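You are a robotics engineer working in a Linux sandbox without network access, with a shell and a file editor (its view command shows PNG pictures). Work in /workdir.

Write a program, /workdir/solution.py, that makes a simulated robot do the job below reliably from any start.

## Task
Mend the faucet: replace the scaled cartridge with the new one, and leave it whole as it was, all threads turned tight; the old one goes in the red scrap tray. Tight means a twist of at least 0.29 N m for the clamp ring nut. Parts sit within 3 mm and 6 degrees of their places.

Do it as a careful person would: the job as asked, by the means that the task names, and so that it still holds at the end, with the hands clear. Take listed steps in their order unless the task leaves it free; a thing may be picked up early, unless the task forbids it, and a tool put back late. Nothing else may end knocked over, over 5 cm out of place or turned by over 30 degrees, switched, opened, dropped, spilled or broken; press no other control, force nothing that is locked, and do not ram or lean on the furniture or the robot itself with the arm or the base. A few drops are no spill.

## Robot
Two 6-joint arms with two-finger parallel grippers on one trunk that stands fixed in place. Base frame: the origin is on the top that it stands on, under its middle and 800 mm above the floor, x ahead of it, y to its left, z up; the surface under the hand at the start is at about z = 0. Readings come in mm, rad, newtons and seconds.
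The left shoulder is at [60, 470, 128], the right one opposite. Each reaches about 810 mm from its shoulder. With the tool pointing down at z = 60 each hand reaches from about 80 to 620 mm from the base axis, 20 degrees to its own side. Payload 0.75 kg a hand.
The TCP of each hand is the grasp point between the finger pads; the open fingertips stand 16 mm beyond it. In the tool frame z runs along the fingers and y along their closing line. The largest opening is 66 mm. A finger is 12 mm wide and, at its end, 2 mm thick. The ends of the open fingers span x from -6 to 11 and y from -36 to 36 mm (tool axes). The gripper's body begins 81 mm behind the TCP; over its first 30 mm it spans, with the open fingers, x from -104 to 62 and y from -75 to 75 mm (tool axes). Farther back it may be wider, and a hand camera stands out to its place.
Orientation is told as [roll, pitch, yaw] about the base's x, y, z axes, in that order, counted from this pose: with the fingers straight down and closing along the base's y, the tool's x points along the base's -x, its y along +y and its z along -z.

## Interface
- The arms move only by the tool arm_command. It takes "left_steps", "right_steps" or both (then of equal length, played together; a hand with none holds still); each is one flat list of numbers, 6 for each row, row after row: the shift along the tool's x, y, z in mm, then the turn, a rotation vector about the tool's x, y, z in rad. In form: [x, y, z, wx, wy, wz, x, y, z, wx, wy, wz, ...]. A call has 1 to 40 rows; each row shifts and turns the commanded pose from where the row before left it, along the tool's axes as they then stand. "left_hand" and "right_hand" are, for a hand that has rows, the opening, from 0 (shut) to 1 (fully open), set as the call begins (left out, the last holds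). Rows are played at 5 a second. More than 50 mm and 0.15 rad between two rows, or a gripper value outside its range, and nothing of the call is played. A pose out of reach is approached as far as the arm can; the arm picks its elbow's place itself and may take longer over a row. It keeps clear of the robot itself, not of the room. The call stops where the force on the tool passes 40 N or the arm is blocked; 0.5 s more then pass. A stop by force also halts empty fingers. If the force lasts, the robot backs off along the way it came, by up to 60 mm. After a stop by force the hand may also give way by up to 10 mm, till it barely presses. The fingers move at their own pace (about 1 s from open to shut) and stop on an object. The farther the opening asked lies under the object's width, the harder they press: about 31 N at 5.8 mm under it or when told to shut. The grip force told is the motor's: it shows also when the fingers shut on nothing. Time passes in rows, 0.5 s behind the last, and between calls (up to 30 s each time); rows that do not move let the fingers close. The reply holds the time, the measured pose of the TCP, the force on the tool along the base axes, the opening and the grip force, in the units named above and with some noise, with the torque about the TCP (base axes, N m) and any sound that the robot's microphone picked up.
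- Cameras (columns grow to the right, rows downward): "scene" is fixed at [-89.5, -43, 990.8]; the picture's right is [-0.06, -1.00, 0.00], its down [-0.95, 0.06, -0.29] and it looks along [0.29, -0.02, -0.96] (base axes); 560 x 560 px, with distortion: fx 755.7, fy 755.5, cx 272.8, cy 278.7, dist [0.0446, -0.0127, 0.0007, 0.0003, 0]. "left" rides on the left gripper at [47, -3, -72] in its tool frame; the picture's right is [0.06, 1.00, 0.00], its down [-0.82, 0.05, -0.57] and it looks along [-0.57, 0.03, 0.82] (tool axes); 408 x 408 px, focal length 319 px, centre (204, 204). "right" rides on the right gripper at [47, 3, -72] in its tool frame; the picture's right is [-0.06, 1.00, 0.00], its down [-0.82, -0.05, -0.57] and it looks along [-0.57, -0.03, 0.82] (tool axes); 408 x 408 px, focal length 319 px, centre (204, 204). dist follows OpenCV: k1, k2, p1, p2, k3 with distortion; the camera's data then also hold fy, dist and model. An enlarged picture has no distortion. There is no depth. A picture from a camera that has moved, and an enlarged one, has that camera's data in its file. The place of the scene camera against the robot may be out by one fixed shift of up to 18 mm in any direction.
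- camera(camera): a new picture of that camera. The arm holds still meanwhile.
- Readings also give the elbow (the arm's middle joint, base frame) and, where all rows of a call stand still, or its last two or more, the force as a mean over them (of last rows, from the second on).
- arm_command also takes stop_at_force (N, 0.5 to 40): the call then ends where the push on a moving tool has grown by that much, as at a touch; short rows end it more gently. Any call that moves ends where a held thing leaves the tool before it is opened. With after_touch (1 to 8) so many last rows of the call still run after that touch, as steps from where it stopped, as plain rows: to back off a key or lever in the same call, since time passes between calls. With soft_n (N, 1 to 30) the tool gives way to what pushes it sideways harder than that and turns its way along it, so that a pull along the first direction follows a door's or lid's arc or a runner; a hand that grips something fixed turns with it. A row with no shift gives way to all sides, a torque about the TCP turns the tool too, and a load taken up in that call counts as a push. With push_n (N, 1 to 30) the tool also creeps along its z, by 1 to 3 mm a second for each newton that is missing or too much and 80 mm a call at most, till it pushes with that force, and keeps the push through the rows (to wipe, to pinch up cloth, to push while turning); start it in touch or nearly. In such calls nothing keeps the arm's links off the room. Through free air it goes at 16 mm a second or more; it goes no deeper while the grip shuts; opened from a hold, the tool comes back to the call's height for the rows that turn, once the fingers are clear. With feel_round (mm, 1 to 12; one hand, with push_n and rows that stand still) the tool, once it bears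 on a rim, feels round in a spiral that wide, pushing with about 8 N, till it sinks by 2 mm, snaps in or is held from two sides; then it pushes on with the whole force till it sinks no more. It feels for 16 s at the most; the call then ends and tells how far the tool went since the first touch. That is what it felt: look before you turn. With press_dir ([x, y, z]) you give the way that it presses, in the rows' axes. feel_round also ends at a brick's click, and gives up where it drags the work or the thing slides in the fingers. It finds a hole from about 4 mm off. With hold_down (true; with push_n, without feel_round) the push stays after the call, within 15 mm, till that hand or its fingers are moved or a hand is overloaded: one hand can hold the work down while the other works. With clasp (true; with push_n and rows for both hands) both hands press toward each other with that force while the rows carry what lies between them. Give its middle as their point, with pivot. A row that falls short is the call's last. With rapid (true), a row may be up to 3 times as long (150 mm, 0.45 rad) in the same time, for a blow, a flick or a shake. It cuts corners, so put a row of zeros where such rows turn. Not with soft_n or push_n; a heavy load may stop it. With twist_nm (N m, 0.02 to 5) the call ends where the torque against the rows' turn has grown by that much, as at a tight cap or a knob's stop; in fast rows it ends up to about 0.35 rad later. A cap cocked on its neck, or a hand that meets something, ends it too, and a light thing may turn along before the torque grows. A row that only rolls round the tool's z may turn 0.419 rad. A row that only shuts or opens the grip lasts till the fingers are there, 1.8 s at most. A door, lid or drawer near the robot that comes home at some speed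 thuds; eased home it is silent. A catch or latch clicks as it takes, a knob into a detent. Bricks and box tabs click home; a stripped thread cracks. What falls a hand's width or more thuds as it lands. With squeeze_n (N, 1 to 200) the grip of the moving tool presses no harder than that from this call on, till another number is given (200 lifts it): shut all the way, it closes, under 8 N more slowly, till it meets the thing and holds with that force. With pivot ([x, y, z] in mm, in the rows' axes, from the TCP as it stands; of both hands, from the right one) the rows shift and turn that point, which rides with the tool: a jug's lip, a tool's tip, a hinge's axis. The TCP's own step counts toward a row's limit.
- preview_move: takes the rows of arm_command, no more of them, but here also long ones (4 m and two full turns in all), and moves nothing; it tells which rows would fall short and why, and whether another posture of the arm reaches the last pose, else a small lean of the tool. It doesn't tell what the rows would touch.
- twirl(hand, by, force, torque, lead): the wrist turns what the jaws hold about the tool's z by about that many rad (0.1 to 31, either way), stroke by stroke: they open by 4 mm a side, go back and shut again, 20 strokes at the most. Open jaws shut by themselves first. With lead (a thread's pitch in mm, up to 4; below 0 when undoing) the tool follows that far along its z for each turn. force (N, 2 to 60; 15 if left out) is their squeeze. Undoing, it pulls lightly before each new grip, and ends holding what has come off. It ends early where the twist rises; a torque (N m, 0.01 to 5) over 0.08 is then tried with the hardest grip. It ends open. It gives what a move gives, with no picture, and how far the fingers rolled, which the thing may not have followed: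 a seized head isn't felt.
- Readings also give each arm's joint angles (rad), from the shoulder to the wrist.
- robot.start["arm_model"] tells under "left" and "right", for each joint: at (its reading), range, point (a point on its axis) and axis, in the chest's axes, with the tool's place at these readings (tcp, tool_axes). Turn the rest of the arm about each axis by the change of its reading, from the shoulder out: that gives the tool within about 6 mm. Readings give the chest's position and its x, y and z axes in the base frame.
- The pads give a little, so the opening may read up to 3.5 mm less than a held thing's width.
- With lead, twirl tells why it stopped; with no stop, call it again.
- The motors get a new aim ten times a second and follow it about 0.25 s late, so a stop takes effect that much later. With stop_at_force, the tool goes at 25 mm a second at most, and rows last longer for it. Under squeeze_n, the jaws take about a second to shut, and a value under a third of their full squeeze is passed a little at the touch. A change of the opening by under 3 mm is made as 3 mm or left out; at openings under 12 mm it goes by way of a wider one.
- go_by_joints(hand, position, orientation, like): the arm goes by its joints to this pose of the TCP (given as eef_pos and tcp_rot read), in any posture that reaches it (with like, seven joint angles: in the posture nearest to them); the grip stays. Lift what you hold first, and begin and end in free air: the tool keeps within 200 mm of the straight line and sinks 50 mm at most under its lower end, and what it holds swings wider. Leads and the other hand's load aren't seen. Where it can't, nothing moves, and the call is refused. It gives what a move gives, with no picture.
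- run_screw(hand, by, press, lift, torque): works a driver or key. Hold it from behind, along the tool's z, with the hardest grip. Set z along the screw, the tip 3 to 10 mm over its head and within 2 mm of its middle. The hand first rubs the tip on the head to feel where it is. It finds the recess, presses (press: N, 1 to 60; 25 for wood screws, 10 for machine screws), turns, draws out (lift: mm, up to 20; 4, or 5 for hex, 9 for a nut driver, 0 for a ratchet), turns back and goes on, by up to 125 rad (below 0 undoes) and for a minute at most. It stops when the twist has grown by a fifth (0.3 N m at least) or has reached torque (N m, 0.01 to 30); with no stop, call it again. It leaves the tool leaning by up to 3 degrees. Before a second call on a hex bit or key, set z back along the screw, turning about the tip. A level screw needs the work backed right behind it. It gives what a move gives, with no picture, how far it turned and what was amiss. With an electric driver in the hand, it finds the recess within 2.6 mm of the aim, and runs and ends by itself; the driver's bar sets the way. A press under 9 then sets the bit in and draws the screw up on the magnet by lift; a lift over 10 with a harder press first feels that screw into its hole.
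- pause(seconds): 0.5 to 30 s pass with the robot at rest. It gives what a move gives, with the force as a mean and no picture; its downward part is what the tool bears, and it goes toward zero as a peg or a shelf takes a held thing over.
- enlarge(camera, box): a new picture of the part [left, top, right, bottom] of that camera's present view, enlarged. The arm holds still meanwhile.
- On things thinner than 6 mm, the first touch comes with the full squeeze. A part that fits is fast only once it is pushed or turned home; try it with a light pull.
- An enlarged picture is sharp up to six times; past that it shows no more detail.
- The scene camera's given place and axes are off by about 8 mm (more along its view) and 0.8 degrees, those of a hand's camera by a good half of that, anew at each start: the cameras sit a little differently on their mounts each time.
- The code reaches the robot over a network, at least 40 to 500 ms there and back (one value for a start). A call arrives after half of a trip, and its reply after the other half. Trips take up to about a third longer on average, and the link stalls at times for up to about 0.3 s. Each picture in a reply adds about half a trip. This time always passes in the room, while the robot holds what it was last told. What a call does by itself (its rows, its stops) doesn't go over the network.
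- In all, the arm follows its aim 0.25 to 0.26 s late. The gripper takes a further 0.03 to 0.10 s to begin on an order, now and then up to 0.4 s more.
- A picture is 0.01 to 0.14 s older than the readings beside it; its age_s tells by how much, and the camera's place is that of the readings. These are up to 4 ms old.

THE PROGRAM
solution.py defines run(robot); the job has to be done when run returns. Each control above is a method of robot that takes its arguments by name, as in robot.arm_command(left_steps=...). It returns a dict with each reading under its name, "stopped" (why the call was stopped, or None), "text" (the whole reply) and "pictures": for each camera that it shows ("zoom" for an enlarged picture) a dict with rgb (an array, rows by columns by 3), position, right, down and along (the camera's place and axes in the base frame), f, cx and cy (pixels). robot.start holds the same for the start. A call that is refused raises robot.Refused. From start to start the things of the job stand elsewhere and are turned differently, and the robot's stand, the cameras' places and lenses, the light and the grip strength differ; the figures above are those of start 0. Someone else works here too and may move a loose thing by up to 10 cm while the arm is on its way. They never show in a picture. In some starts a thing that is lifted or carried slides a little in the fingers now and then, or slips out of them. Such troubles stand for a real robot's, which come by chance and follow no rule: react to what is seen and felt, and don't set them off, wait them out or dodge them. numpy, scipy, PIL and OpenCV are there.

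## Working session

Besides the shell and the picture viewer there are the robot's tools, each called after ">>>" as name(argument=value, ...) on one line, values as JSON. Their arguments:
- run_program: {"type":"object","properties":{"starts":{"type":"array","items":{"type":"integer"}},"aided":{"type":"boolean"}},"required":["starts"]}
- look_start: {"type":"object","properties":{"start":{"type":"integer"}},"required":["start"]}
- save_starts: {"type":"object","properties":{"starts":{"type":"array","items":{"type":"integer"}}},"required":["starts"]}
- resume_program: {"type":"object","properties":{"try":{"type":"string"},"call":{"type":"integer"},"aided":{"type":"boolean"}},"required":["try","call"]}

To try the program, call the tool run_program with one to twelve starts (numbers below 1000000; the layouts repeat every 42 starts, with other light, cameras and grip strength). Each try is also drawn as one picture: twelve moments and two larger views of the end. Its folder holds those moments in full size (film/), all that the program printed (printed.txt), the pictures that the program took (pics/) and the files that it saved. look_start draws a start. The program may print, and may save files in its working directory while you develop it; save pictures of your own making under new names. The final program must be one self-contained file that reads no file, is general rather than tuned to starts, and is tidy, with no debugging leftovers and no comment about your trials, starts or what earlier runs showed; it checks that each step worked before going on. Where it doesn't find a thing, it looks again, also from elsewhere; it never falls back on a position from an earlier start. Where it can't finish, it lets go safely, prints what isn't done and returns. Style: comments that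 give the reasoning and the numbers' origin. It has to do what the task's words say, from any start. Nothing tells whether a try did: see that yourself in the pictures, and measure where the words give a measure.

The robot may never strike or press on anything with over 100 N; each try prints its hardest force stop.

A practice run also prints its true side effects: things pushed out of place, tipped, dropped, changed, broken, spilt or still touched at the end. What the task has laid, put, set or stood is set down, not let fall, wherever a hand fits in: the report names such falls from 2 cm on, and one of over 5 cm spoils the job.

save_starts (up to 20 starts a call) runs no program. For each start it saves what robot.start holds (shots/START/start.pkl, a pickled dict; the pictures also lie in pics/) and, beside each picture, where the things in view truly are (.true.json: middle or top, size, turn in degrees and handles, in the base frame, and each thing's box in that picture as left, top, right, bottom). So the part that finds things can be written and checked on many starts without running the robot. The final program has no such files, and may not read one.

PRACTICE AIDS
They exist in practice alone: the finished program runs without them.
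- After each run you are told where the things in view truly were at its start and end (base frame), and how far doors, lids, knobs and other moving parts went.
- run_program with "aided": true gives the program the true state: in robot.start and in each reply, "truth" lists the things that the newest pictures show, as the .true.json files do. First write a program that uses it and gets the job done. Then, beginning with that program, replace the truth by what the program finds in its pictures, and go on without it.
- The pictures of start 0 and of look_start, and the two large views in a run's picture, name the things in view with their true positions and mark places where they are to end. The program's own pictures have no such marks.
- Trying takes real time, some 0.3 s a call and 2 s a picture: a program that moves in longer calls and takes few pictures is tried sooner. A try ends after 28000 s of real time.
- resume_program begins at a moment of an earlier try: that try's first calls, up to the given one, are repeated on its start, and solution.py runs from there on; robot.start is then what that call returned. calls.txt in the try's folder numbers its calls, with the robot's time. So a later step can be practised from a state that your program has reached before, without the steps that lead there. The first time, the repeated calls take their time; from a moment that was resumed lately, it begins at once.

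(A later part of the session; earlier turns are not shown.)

View /workdir/dev/a.png

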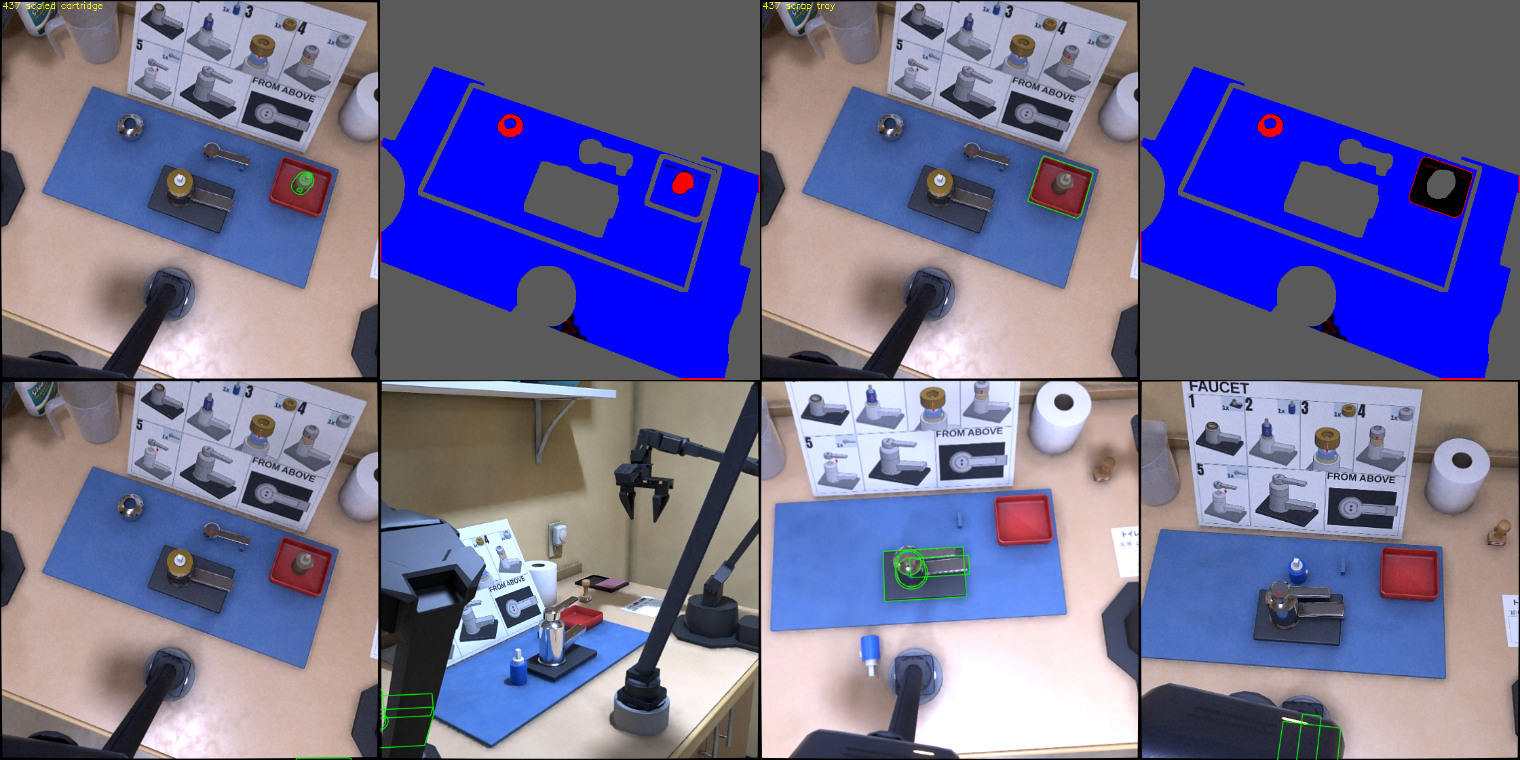

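```bash
cd /workdir; wc -l dev/src/*.py solution.py; cat dev/src/10_geom.py dev/src/20_picture.py dev/src/30_board.py
```

```text
   101 dev/src/10_geom.py
   136 dev/src/20_picture.py
   161 dev/src/30_board.py
   287 dev/src/35_things.py
   214 dev/src/40_model.py
   245 dev/src/50_arm.py
   391 dev/src/55_workplace.py
   356 dev/src/60_job.py
  1891 solution.py
  3782 total
import collections
import contextlib
import functools
import itertools
import math

import cv2
import numpy as np
from scipy.optimize import minimize
from scipy.spatial import ConvexHull
from scipy.spatial.transform import Rotation

# Units: mm, rad, N. Unless said otherwise, places are in the BENCH frame: its origin is on the
# table under the faucet's axis, z is up and the spout points along -y.

inv = np.linalg.inv
norm = np.linalg.norm
UP = np.array([0.0, 0.0, 1.0])
TOOL_DOWN = np.diag([-1.0, 1.0, -1.0])      # the tool's axes at roll = pitch = yaw = 0


class Mishap(Exception):
    """A step that did not work this time; the text says what was seen or felt."""


def turn(vector):
    return cv2.Rodrigues(np.asarray(vector, float))[0]


def turn_vector(matrix):
    return Rotation.from_matrix(matrix).as_rotvec()


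def pose(axes, place):
    result = np.eye(4)
    result[:3, :3], result[:3, 3] = axes, place
    return result


def flat_pose(x, y, yaw=0.0, z=0.0):
    return pose(turn([0, 0, yaw]), [x, y, z])


def down_pose(x, y, z, yaw):
    """The tool with its fingers straight down; at yaw 0 they close along y."""
    return pose(turn([0, 0, yaw]) @ TOOL_DOWN, [x, y, z])


def nudged(start, step):
    """A pose shifted by step[:3] and turned about its own origin by step[3:], in outer axes."""
    return pose(turn(step[3:]) @ start[:3, :3], start[:3, 3] + step[:3])


def shifted(start, x=0.0, y=0.0, z=0.0):
    return pose(start[:3, :3], start[:3, 3] + [x, y, z])


def gap(goal, start):
    """The step that nudges start into goal."""
    return np.r_[goal[:3, 3] - start[:3, 3], turn_vector(goal[:3, :3] @ start[:3, :3].T)]


def apply(frame, points):
    return np.asarray(points, float) @ frame[:3, :3].T + frame[:3, 3]


def unit(vectors):
    return vectors / (norm(vectors, axis=-1, keepdims=True) + 1e-12)


def wrap(angle, period=2 * math.pi):
    return (angle + period / 2) % period - period / 2


def heading(frame):
    """The yaw of a frame, read from its y axis, which an upright part and the tool share."""
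    return math.atan2(-frame[0, 1], frame[1, 1])


def bearing(frame):
    """The yaw of a part, read from its x axis, which stays level when it tips or lies."""
    return math.atan2(frame[1, 0], frame[0, 0])


def tilt_of(frame):
    return math.acos(np.clip(frame[2, 2], -1, 1))


def ring(radius, z, count=24):
    angles = np.arange(count) * 2 * math.pi / count
    return np.c_[radius * np.cos(angles), radius * np.sin(angles), np.full(count, float(z))]


def cylinder(radius, bottom, top):
    return np.vstack([ring(radius, bottom), ring(radius, top)])


def box(xs, ys, zs):
    return np.array([[x, y, z] for x in xs for y in ys for z in zs], float)


# ---------------------------------------------------------------------------------------------
# Pictures
# ---------------------------------------------------------------------------------------------

def sample(image, pixels):
    """Bilinear samples at an (n, m, 2) array of pixels."""
    pixels = np.asarray(pixels, np.float32)
    return cv2.remap(image, pixels[..., 0], pixels[..., 1], cv2.INTER_LINEAR,
                     borderMode=cv2.BORDER_REPLICATE)


def blur(image, sigma):
    return cv2.GaussianBlur(image, (0, 0), sigma)


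def ramp(values, low, high):
    return np.clip((values - low) / (high - low), 0, 1)


# What a surface looks like. ANY is for chrome that mirrors the board, OTHER for unknown ground.
ANY, PLAIN, COBALT, BRASS, RED, BOARD_BLUE, OTHER, WOOD = range(8)


class Picture:
    """A pinhole picture. Its pose starts as the robot told it and is corrected by its owner."""

    def __init__(self, data):
        self.f, self.size = data["f"], data["rgb"].shape[0]
        self.centre = np.array([data["cx"], data["cy"]]) - 0.5      # told from the pixel's corner
        rgb = data["rgb"]
        if data.get("dist") is not None:
            cx, cy = self.centre
            lens = np.array([[self.f, 0, cx], [0, data.get("fy", self.f), cy], [0, 0, 1]])
            ideal = np.array([[self.f, 0, cx], [0, self.f, cy], [0, 0, 1]])
            rgb = cv2.undistort(rgb, lens, np.asarray(data["dist"], float), None, ideal)
        self.rgb = rgb.astype(np.float32)
        axes = np.column_stack([data["right"], data["down"], data["along"]])
        self.pose = pose(Rotation.from_matrix(axes).as_matrix(), data["position"])
        # Ratios of the colours stay the same in a shadow, unlike the brightness.
        smooth = blur(self.rgb, 0.9) + 6
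        self.blue = np.log(smooth[..., 2] / smooth[..., 0])
        self.deep = np.log(smooth[..., 2] / smooth[..., 1])
        self.warm = np.log(smooth[..., 0] / smooth[..., 1])
        self.light = smooth.mean(2)
        self.board_blue = self._board_level()
        self.hidden = np.zeros(self.blue.shape, np.uint8)           # behind the hand's own fingers

    def _board_level(self):
        """The board is by far the largest blue thing: about 0.8 to 1.2, by the colour cast."""
        counts, edges = np.histogram(self.blue[self.light > 25], 45, (0.6, 1.5))
        if counts.sum() < 300:
            return 1.0
        return float(edges[np.convolve(counts, np.ones(7), "same").argmax()]) + 0.01

    def colours(self):
        """How well each pixel fits each colour. Against the board's log(blue / green), the new
        cartridge lies 0.2 to 0.45 higher, grey and brown things 0.3 to 0.7 lower, brass over 1."""
        board = (np.abs(self.blue - self.board_blue) < 0.12) & (self.light > 25)
        level = np.clip(np.median(self.deep[board]), 0.42, 0.6) if board.sum() > 2000 else 0.5
        pale = np.maximum(ramp(level - self.deep, 0.12, 0.32), ramp(self.board_blue - self.blue, 0.35, 0.55))
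        cobalt = ramp(self.deep - level, 0.08, 0.24) * (1 - pale)
        brass = ramp(level - self.deep, 0.8, 1.05)
        red = ramp(self.warm, 0.45, 0.7) * (1 - brass)
        plain = pale * (1 - brass - red)
        board = 1 - cobalt - pale
        return np.stack([0 * pale, plain, cobalt, brass, red, board, plain + board, 0 * pale], -1).astype(np.float32)

    def wood(self, bare):
        """How well each pixel fits the table near it, given where that should be bare. Glare and
        shadow shift its log(blue / red) by 0.1; white lies 0.3 higher, and chrome is far darker."""
        if bare.sum() < 300:
            return np.zeros(bare.shape, np.float32)
        size = int(self.f * 130 / self.pose[2, 3] / 16) * 2 + 1         # 130 mm, at an eighth of the scale

        def above_surroundings(image):
            levels = np.clip(np.where(bare, image - np.median(image[bare]), 0)[4::8, 4::8] * 100 + 128, 0, 255)
            local = cv2.resize(cv2.medianBlur(levels.astype(np.uint8), min(size, 31)).astype(np.float32), bare.shape)
            return image - np.median(image[bare]) - (local - 128) / 100

        return bare * (1 - ramp(above_surroundings(self.blue), 0.1, 0.24)) * ramp(above_surroundings(np.log(self.light)), -1.1, -0.7)

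    def project(self, points, camera=None):
        camera = self.pose if camera is None else camera
        local = (np.asarray(points, float) - camera[:3, 3]) @ camera[:3, :3]
        return self.f * local[..., :2] / np.maximum(local[..., 2:], 1.0) + self.centre

    def depth(self, points, camera=None):
        camera = self.pose if camera is None else camera
        return (np.asarray(points, float) - camera[:3, 3]) @ camera[:3, 2]

    def rays(self, pixels):
        local = (np.asarray(pixels, float) - self.centre) / self.f
        return np.concatenate([local, np.ones_like(local[..., :1])], -1) @ self.pose[:3, :3].T

    def at_height(self, pixels, z):
        rays = self.rays(pixels)
        reach = (z - self.pose[2, 3]) / np.minimum(rays[..., 2:], -1e-3)
        return self.pose[:3, 3] + reach * rays

    def inside(self, pixels, margin=3):
        return ((pixels > margin) & (pixels < self.size - 1 - margin)).all(-1)

    def lookup(self, image, pixels):
        index = np.clip(np.rint(pixels), 0, self.size - 1).astype(int)
        return image[index[..., 1], index[..., 0]]

    def paint(self, canvas, points, value, camera=None):
        """Fills the outline of a convex solid on a canvas of any scale."""
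        camera = self.pose if camera is None else camera
        local = (points - camera[:3, 3]) @ camera[:3, :3]
        near = local[:, 2] < 10
        if near.all():
            return
        if near.any():      # cut off what lies behind the lens
            behind, ahead = local[near][:, None], local[~near][None]
            share = (10 - behind[..., 2:]) / (ahead[..., 2:] - behind[..., 2:])
            local = np.vstack([local[~near], (behind + share * (ahead - behind)).reshape(-1, 3)])
        pixels = self.f * local[:, :2] / local[:, 2:] + self.centre
        pixels = (pixels + 0.5) * canvas.shape[0] / self.size - 0.5
        cv2.fillConvexPoly(canvas, cv2.convexHull(np.rint(pixels * 8).astype(np.int32)), value,
                           cv2.LINE_8, 3)

    def outline(self, solids, margin=0, camera=None):
        mask = np.zeros(self.blue.shape, np.uint8)
        for solid in solids:
            self.paint(mask, solid, 1, camera)
        return cv2.dilate(mask, np.ones((2 * margin + 1,) * 2, np.uint8)) if margin else mask

    def normals(self, points, tangents, camera=None):
        """Where the points of an edge fall in the picture, and the edge's normals there."""
        pixels = self.project(points, camera)
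        along = unit(self.project(points + 0.1 * tangents, camera) - pixels)
        return pixels, np.c_[-along[:, 1], along[:, 0]]


# ---------------------------------------------------------------------------------------------
# The work board and the faucet's base plate: the gauge that every camera is set by
# ---------------------------------------------------------------------------------------------

# Sizes as measured in pictures from many sides.
BOARD_X, BOARD_Y, BOARD_TOP = (-95.0, 175.0), (-300.0, 280.0), 9.0
PLATE_X, PLATE_Y, PLATE_TOP = (-49.9, 49.9), (-104.9, 54.8), 23.0
BOARD = box(BOARD_X, BOARD_Y, (0, BOARD_TOP))
TABLE = box((-260, 200), (-420, 420), [0])      # as far as a thing from the board can get
PLATE = box(PLATE_X, PLATE_Y, (BOARD_TOP, PLATE_TOP))
BODY = [cylinder(32, PLATE_TOP, 27), cylinder(27.5, PLATE_TOP, 84), cylinder(21.5, 84, 94),
        box((-15, 15), (-112, 0), (45, 72))]
WHOLE_FAUCET = BODY + [cylinder(27.5, 84, 112), cylinder(18, 112, 144), box((-11, 11), (-86, 0), (132, 149))]


def slab_edges(xs, ys, zs, rounding, eye, spacing):
    """The outline of a slab with rounded edges as seen from eye: points, tangents, outward normals."""
    parts = []
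    for axis, side in ((0, 0), (0, 1), (1, 0), (1, 1)):
        out, along = np.eye(3)[axis] * (2 * side - 1), np.eye(3)[1 - axis]
        low, high = (ys, xs)[axis]
        level = (xs, ys)[axis][side]
        side_seen = (eye[axis] - level) * out[axis] > -rounding
        z = zs[0] + rounding if side_seen else zs[1] - rounding
        core = np.abs(out) * level - out * rounding + UP * z
        normal = unit(np.cross(along, eye - core))
        normal *= np.sign(normal @ out)
        points = core + normal * rounding + np.arange(low + 6, high - 5, spacing)[:, None] * along
        parts.append(np.hstack([points, np.tile(np.r_[along, normal], (len(points), 1))]))
    return np.vstack(parts)


def board_edges(picture, reach, covers, with_rim=True):
    """Finds the borders of the blue within reach pixels of where the picture's pose puts them.

    Returns the model's points, the pixels found and the normals (toward the blue)."""
    eye = picture.pose[:3, 3]
    rim = slab_edges(BOARD_X, BOARD_Y, (0, BOARD_TOP), 1.5, eye, 4.0)
    rim[:, 6:] *= -1
    model = np.vstack([rim, slab_edges(PLATE_X, PLATE_Y, (BOARD_TOP, PLATE_TOP), 2.0, eye, 3.0)])
    blocked = picture.outline(covers, 5) | picture.hidden
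    pixels = picture.project(model[:, :3])
    keep = (picture.depth(model[:, :3]) > 20) & picture.inside(pixels) & (picture.lookup(blocked, pixels) == 0)
    # The plate hides the rim of the board behind it from a low eye.
    keep[:len(rim)] &= with_rim & (picture.lookup(picture.outline([PLATE], 4), pixels[:len(rim)]) == 0)
    model = model[keep]
    if len(model) < 8:
        return np.zeros((0, 3)), np.zeros((0, 2)), np.zeros((0, 2))
    points = model[:, :3]
    pixels, normals = picture.normals(points, model[:, 3:6])
    normals *= np.sign(((picture.project(points + model[:, 6:]) - pixels) * normals).sum(1))[:, None]

    def across(image, middles, steps):
        return sample(image, middles[:, None] + steps[None, :, None] * normals[:, None])

    steps = np.arange(-reach - 4, reach + 4.01, 0.5)
    blue = across(picture.blue, pixels, steps)
    inner, outer = blue[:, 16:], blue[:, :-16]
    score = np.minimum(inner - outer, 0.6) * (np.abs(inner - picture.board_blue) < 0.25)
    score *= across(picture.warm, pixels, steps)[:, :-16] < 0.55            # not the red tray
    score += 0.3 * np.clip(blue[:, 10:-6] - blue[:, 6:-10], 0, 0.5) - 0.1 * np.abs(steps[8:-8]) / reach
    found = pixels + steps[8:-8][score.argmax(1)][:, None] * normals
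    # To a fraction of a pixel: the share of blue in each sample, with the other colour nulled.
    steps = np.arange(-3.5, 3.51, 0.25)
    for _ in range(2):
        colours = across(picture.rgb, found, steps)
        level = colours[..., 2] - colours[..., 0] * np.exp(across(picture.blue, found, np.array([-3.0])))
        low, high = level[:, :4].mean(1, keepdims=True), level[:, -4:].mean(1, keepdims=True)
        share = np.clip((level - low) / np.maximum(high - low, 1.0), -0.2, 1.2)
        found = found + np.clip(5.25 * (0.5 - share[:, 4:-4].mean(1)), -1.5, 1.5)[:, None] * normals
    good = (score.max(1) > 0.3) & picture.inside(found) & (picture.lookup(blocked, found) == 0)
    return points[good], found[good], normals[good]


def edge_errors(picture, camera, points, pixels, normals):
    """The edges' misses in pixels, and their derivatives by a nudge of the camera."""
    offset = points - camera[:3, 3]
    local = offset @ camera[:3, :3]
    flat = local[:, :2] / local[:, 2:]
    errors = ((picture.f * flat + picture.centre - pixels) * normals).sum(1)
    slope = np.c_[normals, -(normals * flat).sum(1)] * (picture.f / local[:, 2:]) @ camera[:3, :3].T
    return errors, np.c_[-slope, np.cross(slope, offset)]


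def rough_align(picture, covers, spread):
    """Slides a drawing of the board over the blurred picture; works from some 60 pixels off."""
    size = 136
    seen = (picture.blue > picture.board_blue - 0.28).astype(np.float32)
    known = ((picture.hidden == 0) & (picture.warm < 0.55) & (picture.light > 16)).astype(np.float32)
    seen, known = (cv2.resize(a, (size, size), interpolation=cv2.INTER_AREA) for a in (seen, known))
    start, step = picture.pose, np.zeros(6)

    def misses(step):
        canvas = np.zeros((size, size), np.float32)
        for solid, value in [(BOARD, 1), (PLATE, 0)] + [(cover, 0) for cover in covers]:
            picture.paint(canvas, solid, value, nudged(start, step))
        return (canvas - seen) * known

    probes = np.diag([4.0, 4.0, 4.0, 0.015, 0.015, 0.015])
    for sigma in (12, 12, 8, 8, 5, 5, 3, 3, 2, 2):
        errors = blur(misses(step), sigma).ravel()
        slopes = np.array([blur(misses(step + p) - misses(step - p), sigma).ravel() / (2 * p.sum())
                           for p in probes])
        weights = 0.2 / (1 + (errors / 0.3) ** 2)
        step -= np.linalg.solve((slopes * weights) @ slopes.T + np.diag(spread ** -2.0),
                                (slopes * weights) @ errors + step / spread ** 2)
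    picture.pose = nudged(start, step)


def align(picture, covers, spread, reaches=(12, 5, 3), with_rim=True):
    """Corrects a picture's pose by the board's edges. Returns how many of them fit."""
    start, fitting = picture.pose, 0
    for reach in reaches:
        edges = board_edges(picture, reach, covers, with_rim)
        for _ in range(5):
            errors, slopes = edge_errors(picture, picture.pose, *edges)
            weights = 2 / (1 + (errors / (0.15 * reach)) ** 2)
            step = np.linalg.solve((slopes.T * weights) @ slopes + np.diag(spread ** -2.0),
                                   (slopes.T * weights) @ errors + gap(picture.pose, start) / spread ** 2)
            picture.pose = nudged(picture.pose, -step)
            fitting = int((np.abs(errors) < 1).sum())
    return fitting


def find_bench(picture):
    """The bench frame in the base frame and the count of edge points that bear it out, or None.

    The picture (with its pose in the base frame) is laid onto the board's plane, and a drawing of
    the board is tried there in every place and turn. The base plate lies off the board's middle,
    so its edges tell the two ends apart."""
    cell, half, told = 5.0, 150, picture.pose
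    axis = (np.arange(2 * half) - half) * cell
    ground = np.stack(np.meshgrid(axis + 250, axis, [BOARD_TOP], indexing="ij"), -1)[:, :, 0]
    pixels = picture.project(ground)
    blue = sample(picture.blue, pixels) - picture.board_blue
    bare = (blue < -0.6) & (sample(picture.light, pixels) > 75) & (sample(picture.warm, pixels) < 0.4)
    votes = np.where(np.abs(blue) < 0.25, 1.0, np.where(bare, -1.0, -0.15))     # dark: an arm in the way
    votes = (votes * (picture.inside(pixels) & (picture.depth(ground) > 20))).astype(np.float32)
    grid = np.stack(np.meshgrid(*[np.arange(-80, 81) * cell] * 2, [0.0], indexing="ij"), -1)[:, :, 0]
    best, middle = 1200, None                       # at least a quarter of the board must show
    for yaw in np.radians(np.arange(-90, 90, 2.0)):
        x, y = np.abs(np.moveaxis(grid @ turn([0, 0, yaw]), -1, 0)[:2])
        outside = np.maximum(x - np.ptp(BOARD_X) / 2, y - np.ptp(BOARD_Y) / 2)
        drawing = np.where(outside < 0, 1.0, np.where(outside < 25, -0.5, 0.0))
        scores = cv2.matchTemplate(votes, drawing.astype(np.float32), cv2.TM_CCORR)
        i, j = np.unravel_index(scores.argmax(), scores.shape)
        if scores[i, j] > best:
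            best, middle = scores[i, j], flat_pose(*ground[i + 80, j + 80, :2], yaw)
    if middle is None:
        return None
    results = []
    spread = np.array([25, 25, 20, 0.03, 0.03, 0.05])
    for end in (0, math.pi):
        picture.pose = inv(middle @ flat_pose(0, 0, end) @ flat_pose(-np.mean(BOARD_X), -np.mean(BOARD_Y))) @ told
        rough_align(picture, WHOLE_FAUCET, spread)
        results.append((align(picture, WHOLE_FAUCET, spread), picture.pose))
    fitting, picture.pose = max(results, key=lambda result: result[0])
    bench = told @ inv(picture.pose)
    return flat_pose(bench[0, 3], bench[1, 3], heading(bench)), fitting
```

```bash
cd /workdir; cat dev/src/35_things.py dev/src/40_model.py
```

```text
# ---------------------------------------------------------------------------------------------
# The things of the job, and how they are found
# ---------------------------------------------------------------------------------------------

PAD = np.array([3.3, 0.0, 8.0])     # the middle of the fingers' contact, in the tool's frame


class Body:
    """Something that takes up room: convex solids, given by their corners, and a pose."""

    def __init__(self, solids, where=None):
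        self.solids, self.pose = solids, where
        self.planes = [np.unique(ConvexHull(solid).equations.round(4), axis=0) for solid in solids]

    def covers(self):
        return [apply(self.pose, solid) for solid in self.solids]

    def lift(self, points, radii):
        """How far each ball must rise to be over the body; -inf where it passes beside it."""
        needed, radii = np.full(points.shape[:-1], -np.inf), np.broadcast_to(radii, points.shape[:-1])
        for planes, corners in zip(self.planes, self.covers()):
            outside = np.maximum(corners.min(0) - points, points - corners.max(0))[..., :2].max(-1)
            near = outside < radii
            normals = planes[:, :3] @ self.pose[:3, :3].T
            depths = radii[near][:, None] - (points[near] - self.pose[:3, 3]) @ normals.T - planes[:, 3]
            steps = depths / np.where(np.abs(normals[:, 2]) < 1e-6, 1e-6, normals[:, 2])
            roof = normals[:, 2] > -1e-6
            leave, enter = steps[:, roof].min(1), steps[:, ~roof].max(1)
            needed[near] = np.maximum(needed[near], np.where(leave > enter, leave, -np.inf))
        return needed


class Thing(Body):
    """A body that the cameras look for. Its origin is the middle of its foot, z its axis.

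    skin lists (convex corners, colour, side). A patch with a side, given as a point and a normal,
    is drawn over the core when that side faces the eye, else under it. mark is the colour that it
    is spotted by, postures are the ways it can lie, and turns is how many yaws are worth trying."""

    def __init__(self, name, solids, skin, mark, turns, postures=(np.eye(4),)):
        super().__init__(solids)
        self.name, self.skin, self.mark, self.turns, self.postures = name, skin, mark, turns, postures
        self.lost = True        # while it is, the pose only tells where it was last seen
        self.points = np.vstack([patch[0] for patch in skin])
        self.ends = np.cumsum([0] + [len(patch[0]) for patch in skin])
        corners = np.vstack(solids)
        self.middle = (corners.min(0) + corners.max(0)) / 2
        self.marked = np.mean([patch[0].mean(0) for patch in skin if patch[1] == mark][:2], 0)
        self.bulk = np.vstack([solid.mean(0) + (solid - solid.mean(0)) * [share, share, 1]
                               for solid in solids for share in (1, 0.55, 0.1)])

    def centre(self):
        return apply(self.pose, self.middle)

    def draw(self, canvas, pixels, eye):
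        facing = [0 if side is None else np.sign((eye - side[0]) @ side[1]) for _, _, side in self.skin]
        for i in sorted(range(len(facing)), key=lambda i: (facing[i], facing[i] * i or i)):
            corners = pixels[self.ends[i]:self.ends[i + 1]]
            corners = corners - 0.45 * unit(corners - corners.mean(0))      # the fill takes in its border
            cv2.fillConvexPoly(canvas, cv2.convexHull(np.rint(corners * 16).astype(np.int32)),
                               self.skin[i][1], cv2.LINE_8, 4)


class Part(Thing):
    """A part of the faucet; its lever or lug points along its -y.

    seat is the height of its foot when it is home. It is gripped with the TCP `grip` over its
    foot, where the opening reads `width`, at one of the tool's `yaws` in its frame and with one
    of the `leans` about the closing line, which lengthen the arm's reach."""

    def __init__(self, *look, seat, grip, width, yaws, leans=(0,)):
        super().__init__(*look)
        self.seat, self.grip, self.width, self.yaws, self.leans = seat, grip, width, yaws, leans

    def grasps(self, where):
        """The tool's poses in the part's frame, with the opening that each reads."""
        if lies(where):     # round its body; leaning so that a quarter turn can stand it up
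            body = self.solids[0]
            base, width = inv(self.postures[-1][:3, :3]), np.ptp(body[:, 0])
            heights, yaws = body[:, 2].max() * np.array([0.6, 0.3]), (90, -90)
            leans = (0, 20, -20, 30, -30, 45, -45, 55, -55)
        else:
            base, width, heights, yaws, leans = np.eye(3), self.width, [self.grip - PAD[2]], self.yaws, self.leans
        return [(pose(base @ turn([0, 0, yaw]) @ TOOL_DOWN @ turn([0, lean, 0]), UP * height) @ pose(np.eye(3), -PAD), width)
                for height in heights for yaw in np.radians(yaws) for lean in np.radians(leans)]


def lies(where):
    return tilt_of(where) > 0.8


def top(z):
    return UP * z, UP


def tipped(angle, lift):
    """A posture at rest: turned about x by the angle, with the origin that high."""
    return pose(turn([angle, 0, 0]), UP * lift)


# All sizes are fitted to the parts' outlines in pictures; heights and widths agree with touch.

def make_cartridge(name, colour):
    body, collar = cylinder(17.4, 0, 44.5), cylinder(11.1, 44.5, 54)
    stem, lug = box((-4.5, 4.5), (-4.5, 4.5), (54, 74)), box((-4.2, 4.2), (-20.8, -17), (24.5, 33))
    skin = [(body, colour, None), (lug, PLAIN, (np.array([0, -14.0, 0]), np.array([0, -1.0, 0]))),
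            (collar, PLAIN, top(44.5)), (stem, PLAIN, top(54))]
    return Part(name, [body, collar, stem], skin, colour, 24, (np.eye(4), tipped(math.pi / 2, 17.4)),
                seat=61, grip=73, width=8, yaws=[90, 0, 180, -90], leans=(0, 12, -12, 24, -24))


def make_nut():
    wall = cylinder(24.3, 0, 22)
    skin = [(wall, PLAIN, None), (ring(24.7, 22, 36), BRASS, top(22)), (ring(11.5, 22), ANY, top(22))]
    return Part("clamp ring nut", [wall], skin, BRASS, 1, seat=87, grip=20, width=48.2, yaws=range(0, 360, 30))


def make_dome():
    wall, cap = cylinder(27.5, 0, 25), np.vstack([ring(27.6, 25, 36), ring(15.5, 36)])
    skin = [(wall, ANY, None), (cap, PLAIN, top(25)), (ring(13, 36), ANY, top(36))]
    return Part("dome cover", [np.vstack([wall, cap])], skin, PLAIN, 1,
                seat=84, grip=21, width=53.5, yaws=range(0, 360, 30))


def make_handle():
    hub, crown = cylinder(18, 0, 19), np.vstack([ring(18, 19), ring(15, 22)])
    lever = np.vstack([box((-8, 8), [-15], (11, 18)), box((-7, 7), [-85], (20, 27))])
    skin = [(hub, ANY, None), (lever, ANY, None), (lever[1::2], PLAIN, top(22)), (crown, PLAIN, top(19)),
            (ring(3, 22, 12) - [5, 0, 0], RED, top(22)), (ring(3, 22, 12) + [5, 0, 0], COBALT, top(22))]
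    # Off its rest it tips over the hub's rim onto the end of the lever.
    return Part("handle", [np.vstack([hub, crown]), lever], skin, PLAIN, 24, (np.eye(4), tipped(0.29, 5.1)),
                seat=122, grip=20, width=35, yaws=[-90, 90])


TRAY_FLOOR = 4.0


def make_tray():
    shell = box((-49, 49), (-54, 54), (0, 28))
    walls = [box((x - 2, x + 2), (-55, 55), (0, 28)) for x in (-48, 48)]
    walls += [box((-50, 50), (y - 2, y + 2), (0, 28)) for y in (-53, 53)]
    return Thing("scrap tray", walls, [(shell, RED, None)], RED, 24)


def make_faucet():
    """Unlike the others, its origin is on the table: the bench frame, until someone moves it."""
    return Thing("faucet", [PLATE] + BODY, [(PLATE, PLAIN, None)] + [(solid, ANY, None) for solid in BODY], PLAIN, 24,
                 (tipped(0, -BOARD_TOP),))


class Sight:
    """A picture, with what each pixel says for each colour of a thing that is looked for.

    A pixel gains where it has that colour, and loses where it has that of the ground behind.
    covers are the known things, reds the tray, and in_front what may hide the thing."""

    def __init__(self, picture, covers, reds, in_front):
        ground = np.full(picture.blue.shape, OTHER, np.uint8)
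        for solids, hiding, colour in (([TABLE], covers + reds + [BOARD], WOOD), ([BOARD], covers + reds, BOARD_BLUE),
                                       (reds, covers, RED)):
            bare = (picture.outline(solids) > picture.outline(hiding, 2)).astype(np.uint8)
            ground[cv2.erode(bare, np.ones((5, 5), np.uint8)) > 0] = colour
        ground[(picture.hidden | picture.outline(in_front, 3)) > 0] = ANY
        fits = picture.colours.copy()
        fits[..., WOOD] = fits[..., PLAIN] * picture.wood(ground == WOOD)
        fits[..., PLAIN] -= fits[..., WOOD]
        self.picture = picture
        self.telling = (ground != ANY)[..., None] & (np.arange(RED + 1) != ANY)
        self.telling[..., PLAIN] &= ground != OTHER
        self.gains = (fits[..., :RED + 1] - np.take_along_axis(fits, ground[..., None], -1)) * (ground != ANY)[..., None]
        self.gains[..., ANY] = 0


class Match:
    """Scores drawings of a thing against one sight, in a window around where it may be."""

    WINDOW = 150

    def __init__(self, thing, sight, where, room=1.5):
        self.thing, self.picture = thing, sight.picture
        pixels = self.picture.project(apply(where, thing.points))
        low, high = np.clip([pixels.min(0), pixels.max(0)], -40, self.picture.size + 40)
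        span = room * (high - low).max() + 8
        self.corner, self.scale = (low + high - span) / 2, self.WINDOW / span
        grid = self.corner + np.stack(np.meshgrid(*[np.arange(self.WINDOW)] * 2), -1) / self.scale
        inside = self.picture.inside(grid, 1)[..., None]
        self.telling = self.picture.lookup(sight.telling, grid) & inside
        self.gains = np.stack([sample(sight.gains[..., colour], grid) for colour in range(RED + 1)], -1) * self.telling
        self.index = np.arange(self.WINDOW ** 2) * (RED + 1)

    def labels(self, where):
        canvas = np.zeros((self.WINDOW,) * 2, np.uint8)
        pixels = (self.picture.project(apply(where, self.thing.points)) - self.corner) * self.scale
        self.thing.draw(canvas, np.clip(pixels, -2000, 2000), (self.picture.pose[:3, 3] - where[:3, 3]) @ where[:3, :3])
        return canvas

    def gain(self, where):
        """In pixels of the picture."""
        return self.gains.take(self.index + self.labels(where).ravel()).sum() / self.scale ** 2

    def possible(self, where):
        """The gain of a perfect match, counting what has the thing's colours just outside it."""
        labels = self.labels(where)
        drawn = np.zeros_like(labels)
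        pixels = (self.picture.project(apply(where, self.thing.points)) - self.corner) * self.scale
        for start, end in zip(self.thing.ends, self.thing.ends[1:]):
            cv2.fillConvexPoly(drawn, cv2.convexHull(np.clip(pixels[start:end], -2000, 2000).astype(np.int32)), 1)
        around = cv2.dilate(drawn, np.ones((21, 21), np.uint8)) > cv2.dilate(drawn, np.ones((5, 5), np.uint8))
        stray = np.maximum(self.gains[..., self.thing.mark], 0)[around].sum()
        return (self.telling.take(self.index + labels.ravel()).sum() + stray) / self.scale ** 2


def quality_of(matches, where):
    """From 0 to 1; the 50 pixels keep a mere sliver of a thing from counting as a good match."""
    return sum(match.gain(where) for match in matches) / (sum(match.possible(where) for match in matches) + 50)


def fit_pose(thing, sights, start, freedoms, stiffness=0.0, patience=60):
    """Moves a thing along its freedoms (rows of nudges about its middle) till its drawing fits.

    Returns the pose and the quality of the match."""
    freedoms, to_middle = np.asarray(freedoms, float), pose(np.eye(3), thing.middle)
    where, amounts = start, np.zeros(len(freedoms))

    def moved(amounts):
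        return nudged(start @ to_middle, amounts @ freedoms) @ inv(to_middle)

    for size in (1.0, 0.4):
        matches = [Match(thing, sight, where) for sight in sights]
        full = sum(match.possible(where) for match in matches) + 50

        def cost(amounts):
            there = moved(amounts)
            return stiffness * amounts @ amounts - sum(match.gain(there) for match in matches) / full

        corners = amounts + size * np.vstack([np.eye(len(amounts)), -np.ones(len(amounts)) / 2])
        amounts = minimize(cost, amounts, method="Nelder-Mead", options={
            "initial_simplex": corners, "xatol": 0.02, "fatol": 1e-3, "maxfev": patience * len(amounts)}).x
        where = moved(amounts)
    return where, quality_of(matches, where)


def resting_freedoms(thing, where):
    """A thing at rest can slide and turn, and roll if it lies on its side."""
    freedoms = [[4, 0, 0, 0, 0, 0], [0, 4, 0, 0, 0, 0]]
    if thing.turns > 1 or lies(where):
        freedoms.append([0, 0, 0, 0, 0, 0.15])
    return freedoms


def spun(thing, where, angle):
    """The pose turned about the vertical through the thing's mark."""
    to_mark = pose(np.eye(3), thing.marked)
    return nudged(where @ to_mark, np.r_[0, 0, 0, 0, 0, angle]) @ inv(to_mark)


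def best_posture(thing, sight, place):
    """Tries every posture and yaw of a thing. place(height) is the ground under a mark that high."""
    results = []
    for posture in thing.postures:
        mark = apply(posture, thing.marked)
        start = shifted(posture, *(place(mark[2]) - mark * [1, 1, 0]))
        count = 24 if lies(posture) else thing.turns
        for _ in range(2):
            match = Match(thing, sight, start, 2.2)
            start = max((spun(thing, start, 2 * math.pi * i / count) for i in range(count)), key=match.gain)
            start, quality = fit_pose(thing, [sight], start, resting_freedoms(thing, start), patience=35)
        results.append((start, quality))
    return max(results, key=lambda result: result[1])


def blobs(thing, sight, ignored):
    """The middles of patches with the thing's mark that are of about its size, largest first."""
    picture = sight.picture
    mask = (sight.gains[..., thing.mark] > 0.4) & sight.telling[..., thing.mark] & (picture.outline(ignored, 2) == 0)
    mask = cv2.morphologyEx(mask.astype(np.uint8), cv2.MORPH_OPEN, np.ones((3, 3), np.uint8))
    mask = cv2.morphologyEx(mask, cv2.MORPH_CLOSE, np.ones((9, 9), np.uint8))
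    _, _, stats, middles = cv2.connectedComponentsWithStats(mask)
    found = []
    for area, middle in sorted(zip(stats[1:, cv2.CC_STAT_AREA], middles[1:]), key=lambda blob: -blob[0]):
        depth = picture.depth(picture.at_height(middle, BOARD_TOP + thing.middle[2]))
        # 250 square mm is a third of the smallest mark, the new cartridge's from straight above.
        if depth < 1300 and 250 < area * (depth / picture.f) ** 2 < 2 * np.ptp(thing.points, axis=0).max() ** 2:
            found.append(middle)
    return found[:5]
# ---------------------------------------------------------------------------------------------
# Where a hand truly is
# ---------------------------------------------------------------------------------------------

JOINTS = [0, 1, 3, 4, 5, 6]         # of the seven that are told, the third is a dummy
FULL_OPENING = 66.0
# Corners of an open finger's outline as its camera sees it (tool frame, the finger at +y): back
# of the outer edge, outer tip, near and far corner of the tip, back of the far edge.
FINGER = np.array([[13.26, 42.85, -6], [8.31, 35.0, 16], [8.31, 33.41, 16], [-1.81, 33.41, 16],
                   [-8.84, 34.43, -14]])


def finger_corners(sign, opening):
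    return (FINGER + [0, (opening - FULL_OPENING) / 2, 0]) * [1, sign, 1]


def finger_edges():
    """Points and tangents along the outline of both open fingers."""
    points, tangents = [], []
    for sign in (-1, 1):
        corners = finger_corners(sign, FULL_OPENING)
        for a, b, count, margin in ((0, 1, 14, 0.06), (2, 3, 8, 0.15), (3, 4, 18, 0.06)):
            points.append(corners[a] + np.linspace(margin, 1 - margin, count)[:, None] * (corners[b] - corners[a]))
            tangents.append(np.tile(unit(corners[b] - corners[a]) * sign, (count, 1)))
    return np.vstack(points), np.vstack(tangents)


class Chain:
    """The arm's geometry as the robot tells it, in the base frame."""

    def __init__(self, start, side):
        told = start["arm_model"][side]
        chest = pose(np.array(start["chest axes"]).T, start["chest position"])
        self.home = np.array(told["at"])[JOINTS]
        self.limits = np.array(told["range"])[JOINTS]
        self.points = apply(chest, np.array(told["point"])[JOINTS])
        self.axes = unit(np.array(told["axis"])[JOINTS] @ chest[:3, :3].T)
        self.tool = chest @ pose(Rotation.from_matrix(np.array(told["tool_axes"]).T).as_matrix(), told["tcp"])
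        self.shoulder = self.points[1]

    def links(self, q):
        """The tool's pose, and a point and the direction of each joint's axis."""
        frame, points, axes = np.eye(4), np.zeros((6, 3)), np.zeros((6, 3))
        for i in range(6):
            points[i], axes[i] = frame[:3, :3] @ self.points[i] + frame[:3, 3], frame[:3, :3] @ self.axes[i]
            spin = turn(self.axes[i] * (q[i] - self.home[i]))
            frame = frame @ pose(spin, self.points[i] - spin @ self.points[i])
        return frame @ self.tool, points, axes

    def forward(self, q):
        return self.links(q)[0]

    def jacobian(self, q):
        tool, points, axes = self.links(q)
        return np.vstack([np.cross(axes, tool[:3, 3] - points).T, axes.T])

    def inverse(self, goal, q):
        """The joints for a pose, in the posture of q; None where it is out of reach."""
        q = np.array(q, float)
        for _ in range(60):
            tool, points, axes = self.links(q)
            step = np.linalg.lstsq(np.vstack([np.cross(axes, tool[:3, 3] - points).T, axes.T]),
                                   gap(goal, tool), rcond=None)[0]
            largest = np.abs(step).max()
            q += step * min(1.0, 0.25 / (largest + 1e-12))
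            if largest < 1e-5:
                return q
        return None

    def weight_torques(self, q):
        """N m at each joint from rough link masses; sag and flex both grow with it."""
        tool, points, axes = self.links(q)
        masses = ((0.8, (points[1] + points[2]) / 2, 1), (0.8, (points[2] + points[4]) / 2, 2),
                  (0.9, apply(tool, [-10, 0, -115]), 5))
        torques = np.zeros(6)
        for mass, place, last in masses:
            lever = place - points[:last + 1]
            torques[:last + 1] += 0.00981 * mass * (axes[:last + 1, 1] * lever[:, 0] - axes[:last + 1, 0] * lever[:, 1])
        return torques


class View:
    """A hand camera's picture, with the joint readings that it was taken at."""

    def __init__(self, picture, q, opening, covers):
        self.picture, self.q, self.opening, self.covers = picture, q, opening, covers
        self.edges = None
        self.slack = np.zeros(6)        # what the arm's model leaves unexplained in this one view


class Calibration:
    """Maps joint readings to the true poses of the tool and its camera in the bench frame.

    The readings are off by a fixed angle at each joint and by a little flex, and the camera sits
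    some mm off its mount. All of it is fitted to the board's edges and the fingers' outline."""

    OFFSETS, MOUNT, BENCH, FLEX = slice(0, 6), slice(6, 12), slice(12, 16), slice(16, 18)
    SPREAD = np.r_[0.02, 0.02, 0.02, 0.05, 0.04, 0.05, 6, 6, 8, 0.01, 0.01, 0.01, 25, 25, 3, 0.03, 0.0015, 0.008]
    SLACK = np.array([0.25, 0.25, 0.25, 0.001, 0.001, 0.001])

    def __init__(self, chain, mount, bench):
        self.chain, self.told_mount, self.told_bench = chain, mount, bench
        self.x = np.zeros(len(self.SPREAD))
        self.views, self.fingers = [], None

    def offsets(self, q, x=None):
        x = self.x if x is None else x
        offsets = x[self.OFFSETS].copy()
        offsets[[1, 4]] += x[self.FLEX] * (self.chain.weight_torques(q)[[1, 4]] - [7.0, 0.0])
        return offsets

    def bench(self, x=None):
        dx, dy, dz, yaw = (self.x if x is None else x)[self.BENCH]
        return self.told_bench @ flat_pose(dx, dy, yaw, dz)

    def mount(self, x=None):
        return nudged(self.told_mount, (self.x if x is None else x)[self.MOUNT])

    def tool(self, q, x=None):
        return inv(self.bench(x)) @ self.chain.forward(q + self.offsets(q, x))

    def camera(self, q, x=None):
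        return self.tool(q, x) @ self.mount(x)

    def readings_for(self, tool, near):
        """The readings at which the tool truly has this pose; None where it is out of reach."""
        q = self.chain.inverse(self.bench() @ tool, near + self.offsets(near))
        return None if q is None else q - self.offsets(q)

    def place(self, view):
        """Gives a view its camera's pose and marks what the fingers hide in it."""
        picture = view.picture
        picture.pose = nudged(self.camera(view.q), view.slack)
        picture.hidden[:] = 0
        for sign in (-1, 1):
            back, outer, near, far, root = picture.project(finger_corners(sign, view.opening), self.mount())
            outline = np.array([outer + 600 * unit(back - outer), outer, near, far, far + 600 * unit(root - far)])
            cv2.fillConvexPoly(picture.hidden, np.clip(outline, -9000, 9000).astype(np.int32), 1)
        picture.hidden = cv2.dilate(picture.hidden, np.ones((9 if self.fingers else 41,) * 2, np.uint8))

    def find_fingers(self):
        """The fingers stay put from view to view, so the mean of the views shows them alone."""
        views = [view for view in self.views if view.opening > FULL_OPENING - 1]
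        picture = views[0].picture
        mean = np.mean([view.picture.rgb[..., 2] for view in views], 0)
        points, tangents = finger_edges()
        mount = self.mount()
        normals = picture.normals(points, tangents, mount)[1]
        if self.fingers is None:
            span = np.arange(-24, 24.1, 1.5)
            shifts = np.stack(np.meshgrid(span[3:-3], span[3:-3], span), -1).reshape(-1, 3) @ mount[:3, :3].T
            pixels, shade = picture.project(points - shifts[:, None], mount), blur(np.log(mean + 5), 2)
            contrast = (sample(shade, pixels + 4 * normals) - sample(shade, pixels - 4 * normals)).mean(1)
            self.x[6:9] += shifts[contrast.argmax()]
        pixels = picture.project(points, self.mount())
        steps = np.arange(-7, 7.01, 0.25)
        profile = cv2.blur(sample(mean, pixels[:, None] + steps[None, :, None] * normals[:, None]), (5, 1))
        rise = np.maximum(profile[:, 4:] - profile[:, :-4], 0)
        rise = np.maximum(rise - 0.5 * rise.max(1, keepdims=True), 1e-6)
        self.fingers = (picture, points, pixels + (rise @ steps[2:-2] / rise.sum(1))[:, None] * normals, normals)

    def fit(self, tolerance, rounds=3):
        """Gauss-Newton over all views, with each view's own slack eliminated."""
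        probes = np.diag(self.SPREAD * 1e-3)
        for _ in range(rounds):
            matrix, pull, parts = np.diag(self.SPREAD ** -2.0), -self.x / self.SPREAD ** 2, []
            for view in self.views:
                camera = self.camera(view.q)
                by_x = np.array([gap(self.camera(view.q, self.x + p), camera) / p.sum() for p in probes]).T
                errors, slopes = edge_errors(view.picture, nudged(camera, view.slack), *view.edges)
                weights = 2 / max(1.0, tolerance) ** 2 / (1 + (errors / tolerance) ** 2)
                own = (slopes.T * weights) @ slopes
                own_pull = own @ view.slack - (slopes.T * weights) @ errors
                soften = inv(np.eye(6) + own * self.SLACK ** 2)
                matrix += by_x.T @ soften @ own @ by_x
                pull += by_x.T @ soften @ own_pull
                parts.append((view, by_x, own, own_pull))
            if self.fingers:
                errors, slopes = edge_errors(self.fingers[0], self.mount(), *self.fingers[1:])
                weights = 1 / (1 + errors ** 2)
                matrix[self.MOUNT, self.MOUNT] += (slopes.T * weights) @ slopes
                pull[self.MOUNT] -= (slopes.T * weights) @ errors
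            step = np.linalg.solve(matrix, pull)
            self.x += step
            for view, by_x, own, own_pull in parts:
                view.slack = np.linalg.solve(own + np.diag(self.SLACK ** -2.0), own_pull - own @ by_x @ step)
        for view in self.views:
            self.place(view)

    def refine(self, reaches, views=None):
        for reach in reaches:
            for view in self.views if views is None else views:
                self.place(view)
                view.edges = board_edges(view.picture, reach, view.covers)
            self.fit(max(0.4, 0.15 * reach), 2)

    def add_rough(self, view):
        """Takes in a view while the model is still rough."""
        self.place(view)
        picture = view.picture
        spread = np.array([25, 25, 12, 0.06, 0.06, 0.06]) * (0.5 if self.views else 1.0)
        rough_align(picture, view.covers, spread)
        align(picture, view.covers, spread, (14, 8))
        view.edges = board_edges(picture, 6, view.covers)
        self.views.append(view)
        for tolerance in (30, 8, 3):
            self.fit(tolerance, 2)

    def misfit(self):
        """The share of all edge points that the model misses by over a pixel."""
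        errors = np.concatenate([edge_errors(view.picture, self.camera(view.q), *view.edges)[0] for view in self.views])
        return np.mean(np.abs(errors) > 1.2) if len(errors) > 400 else 1.0
```

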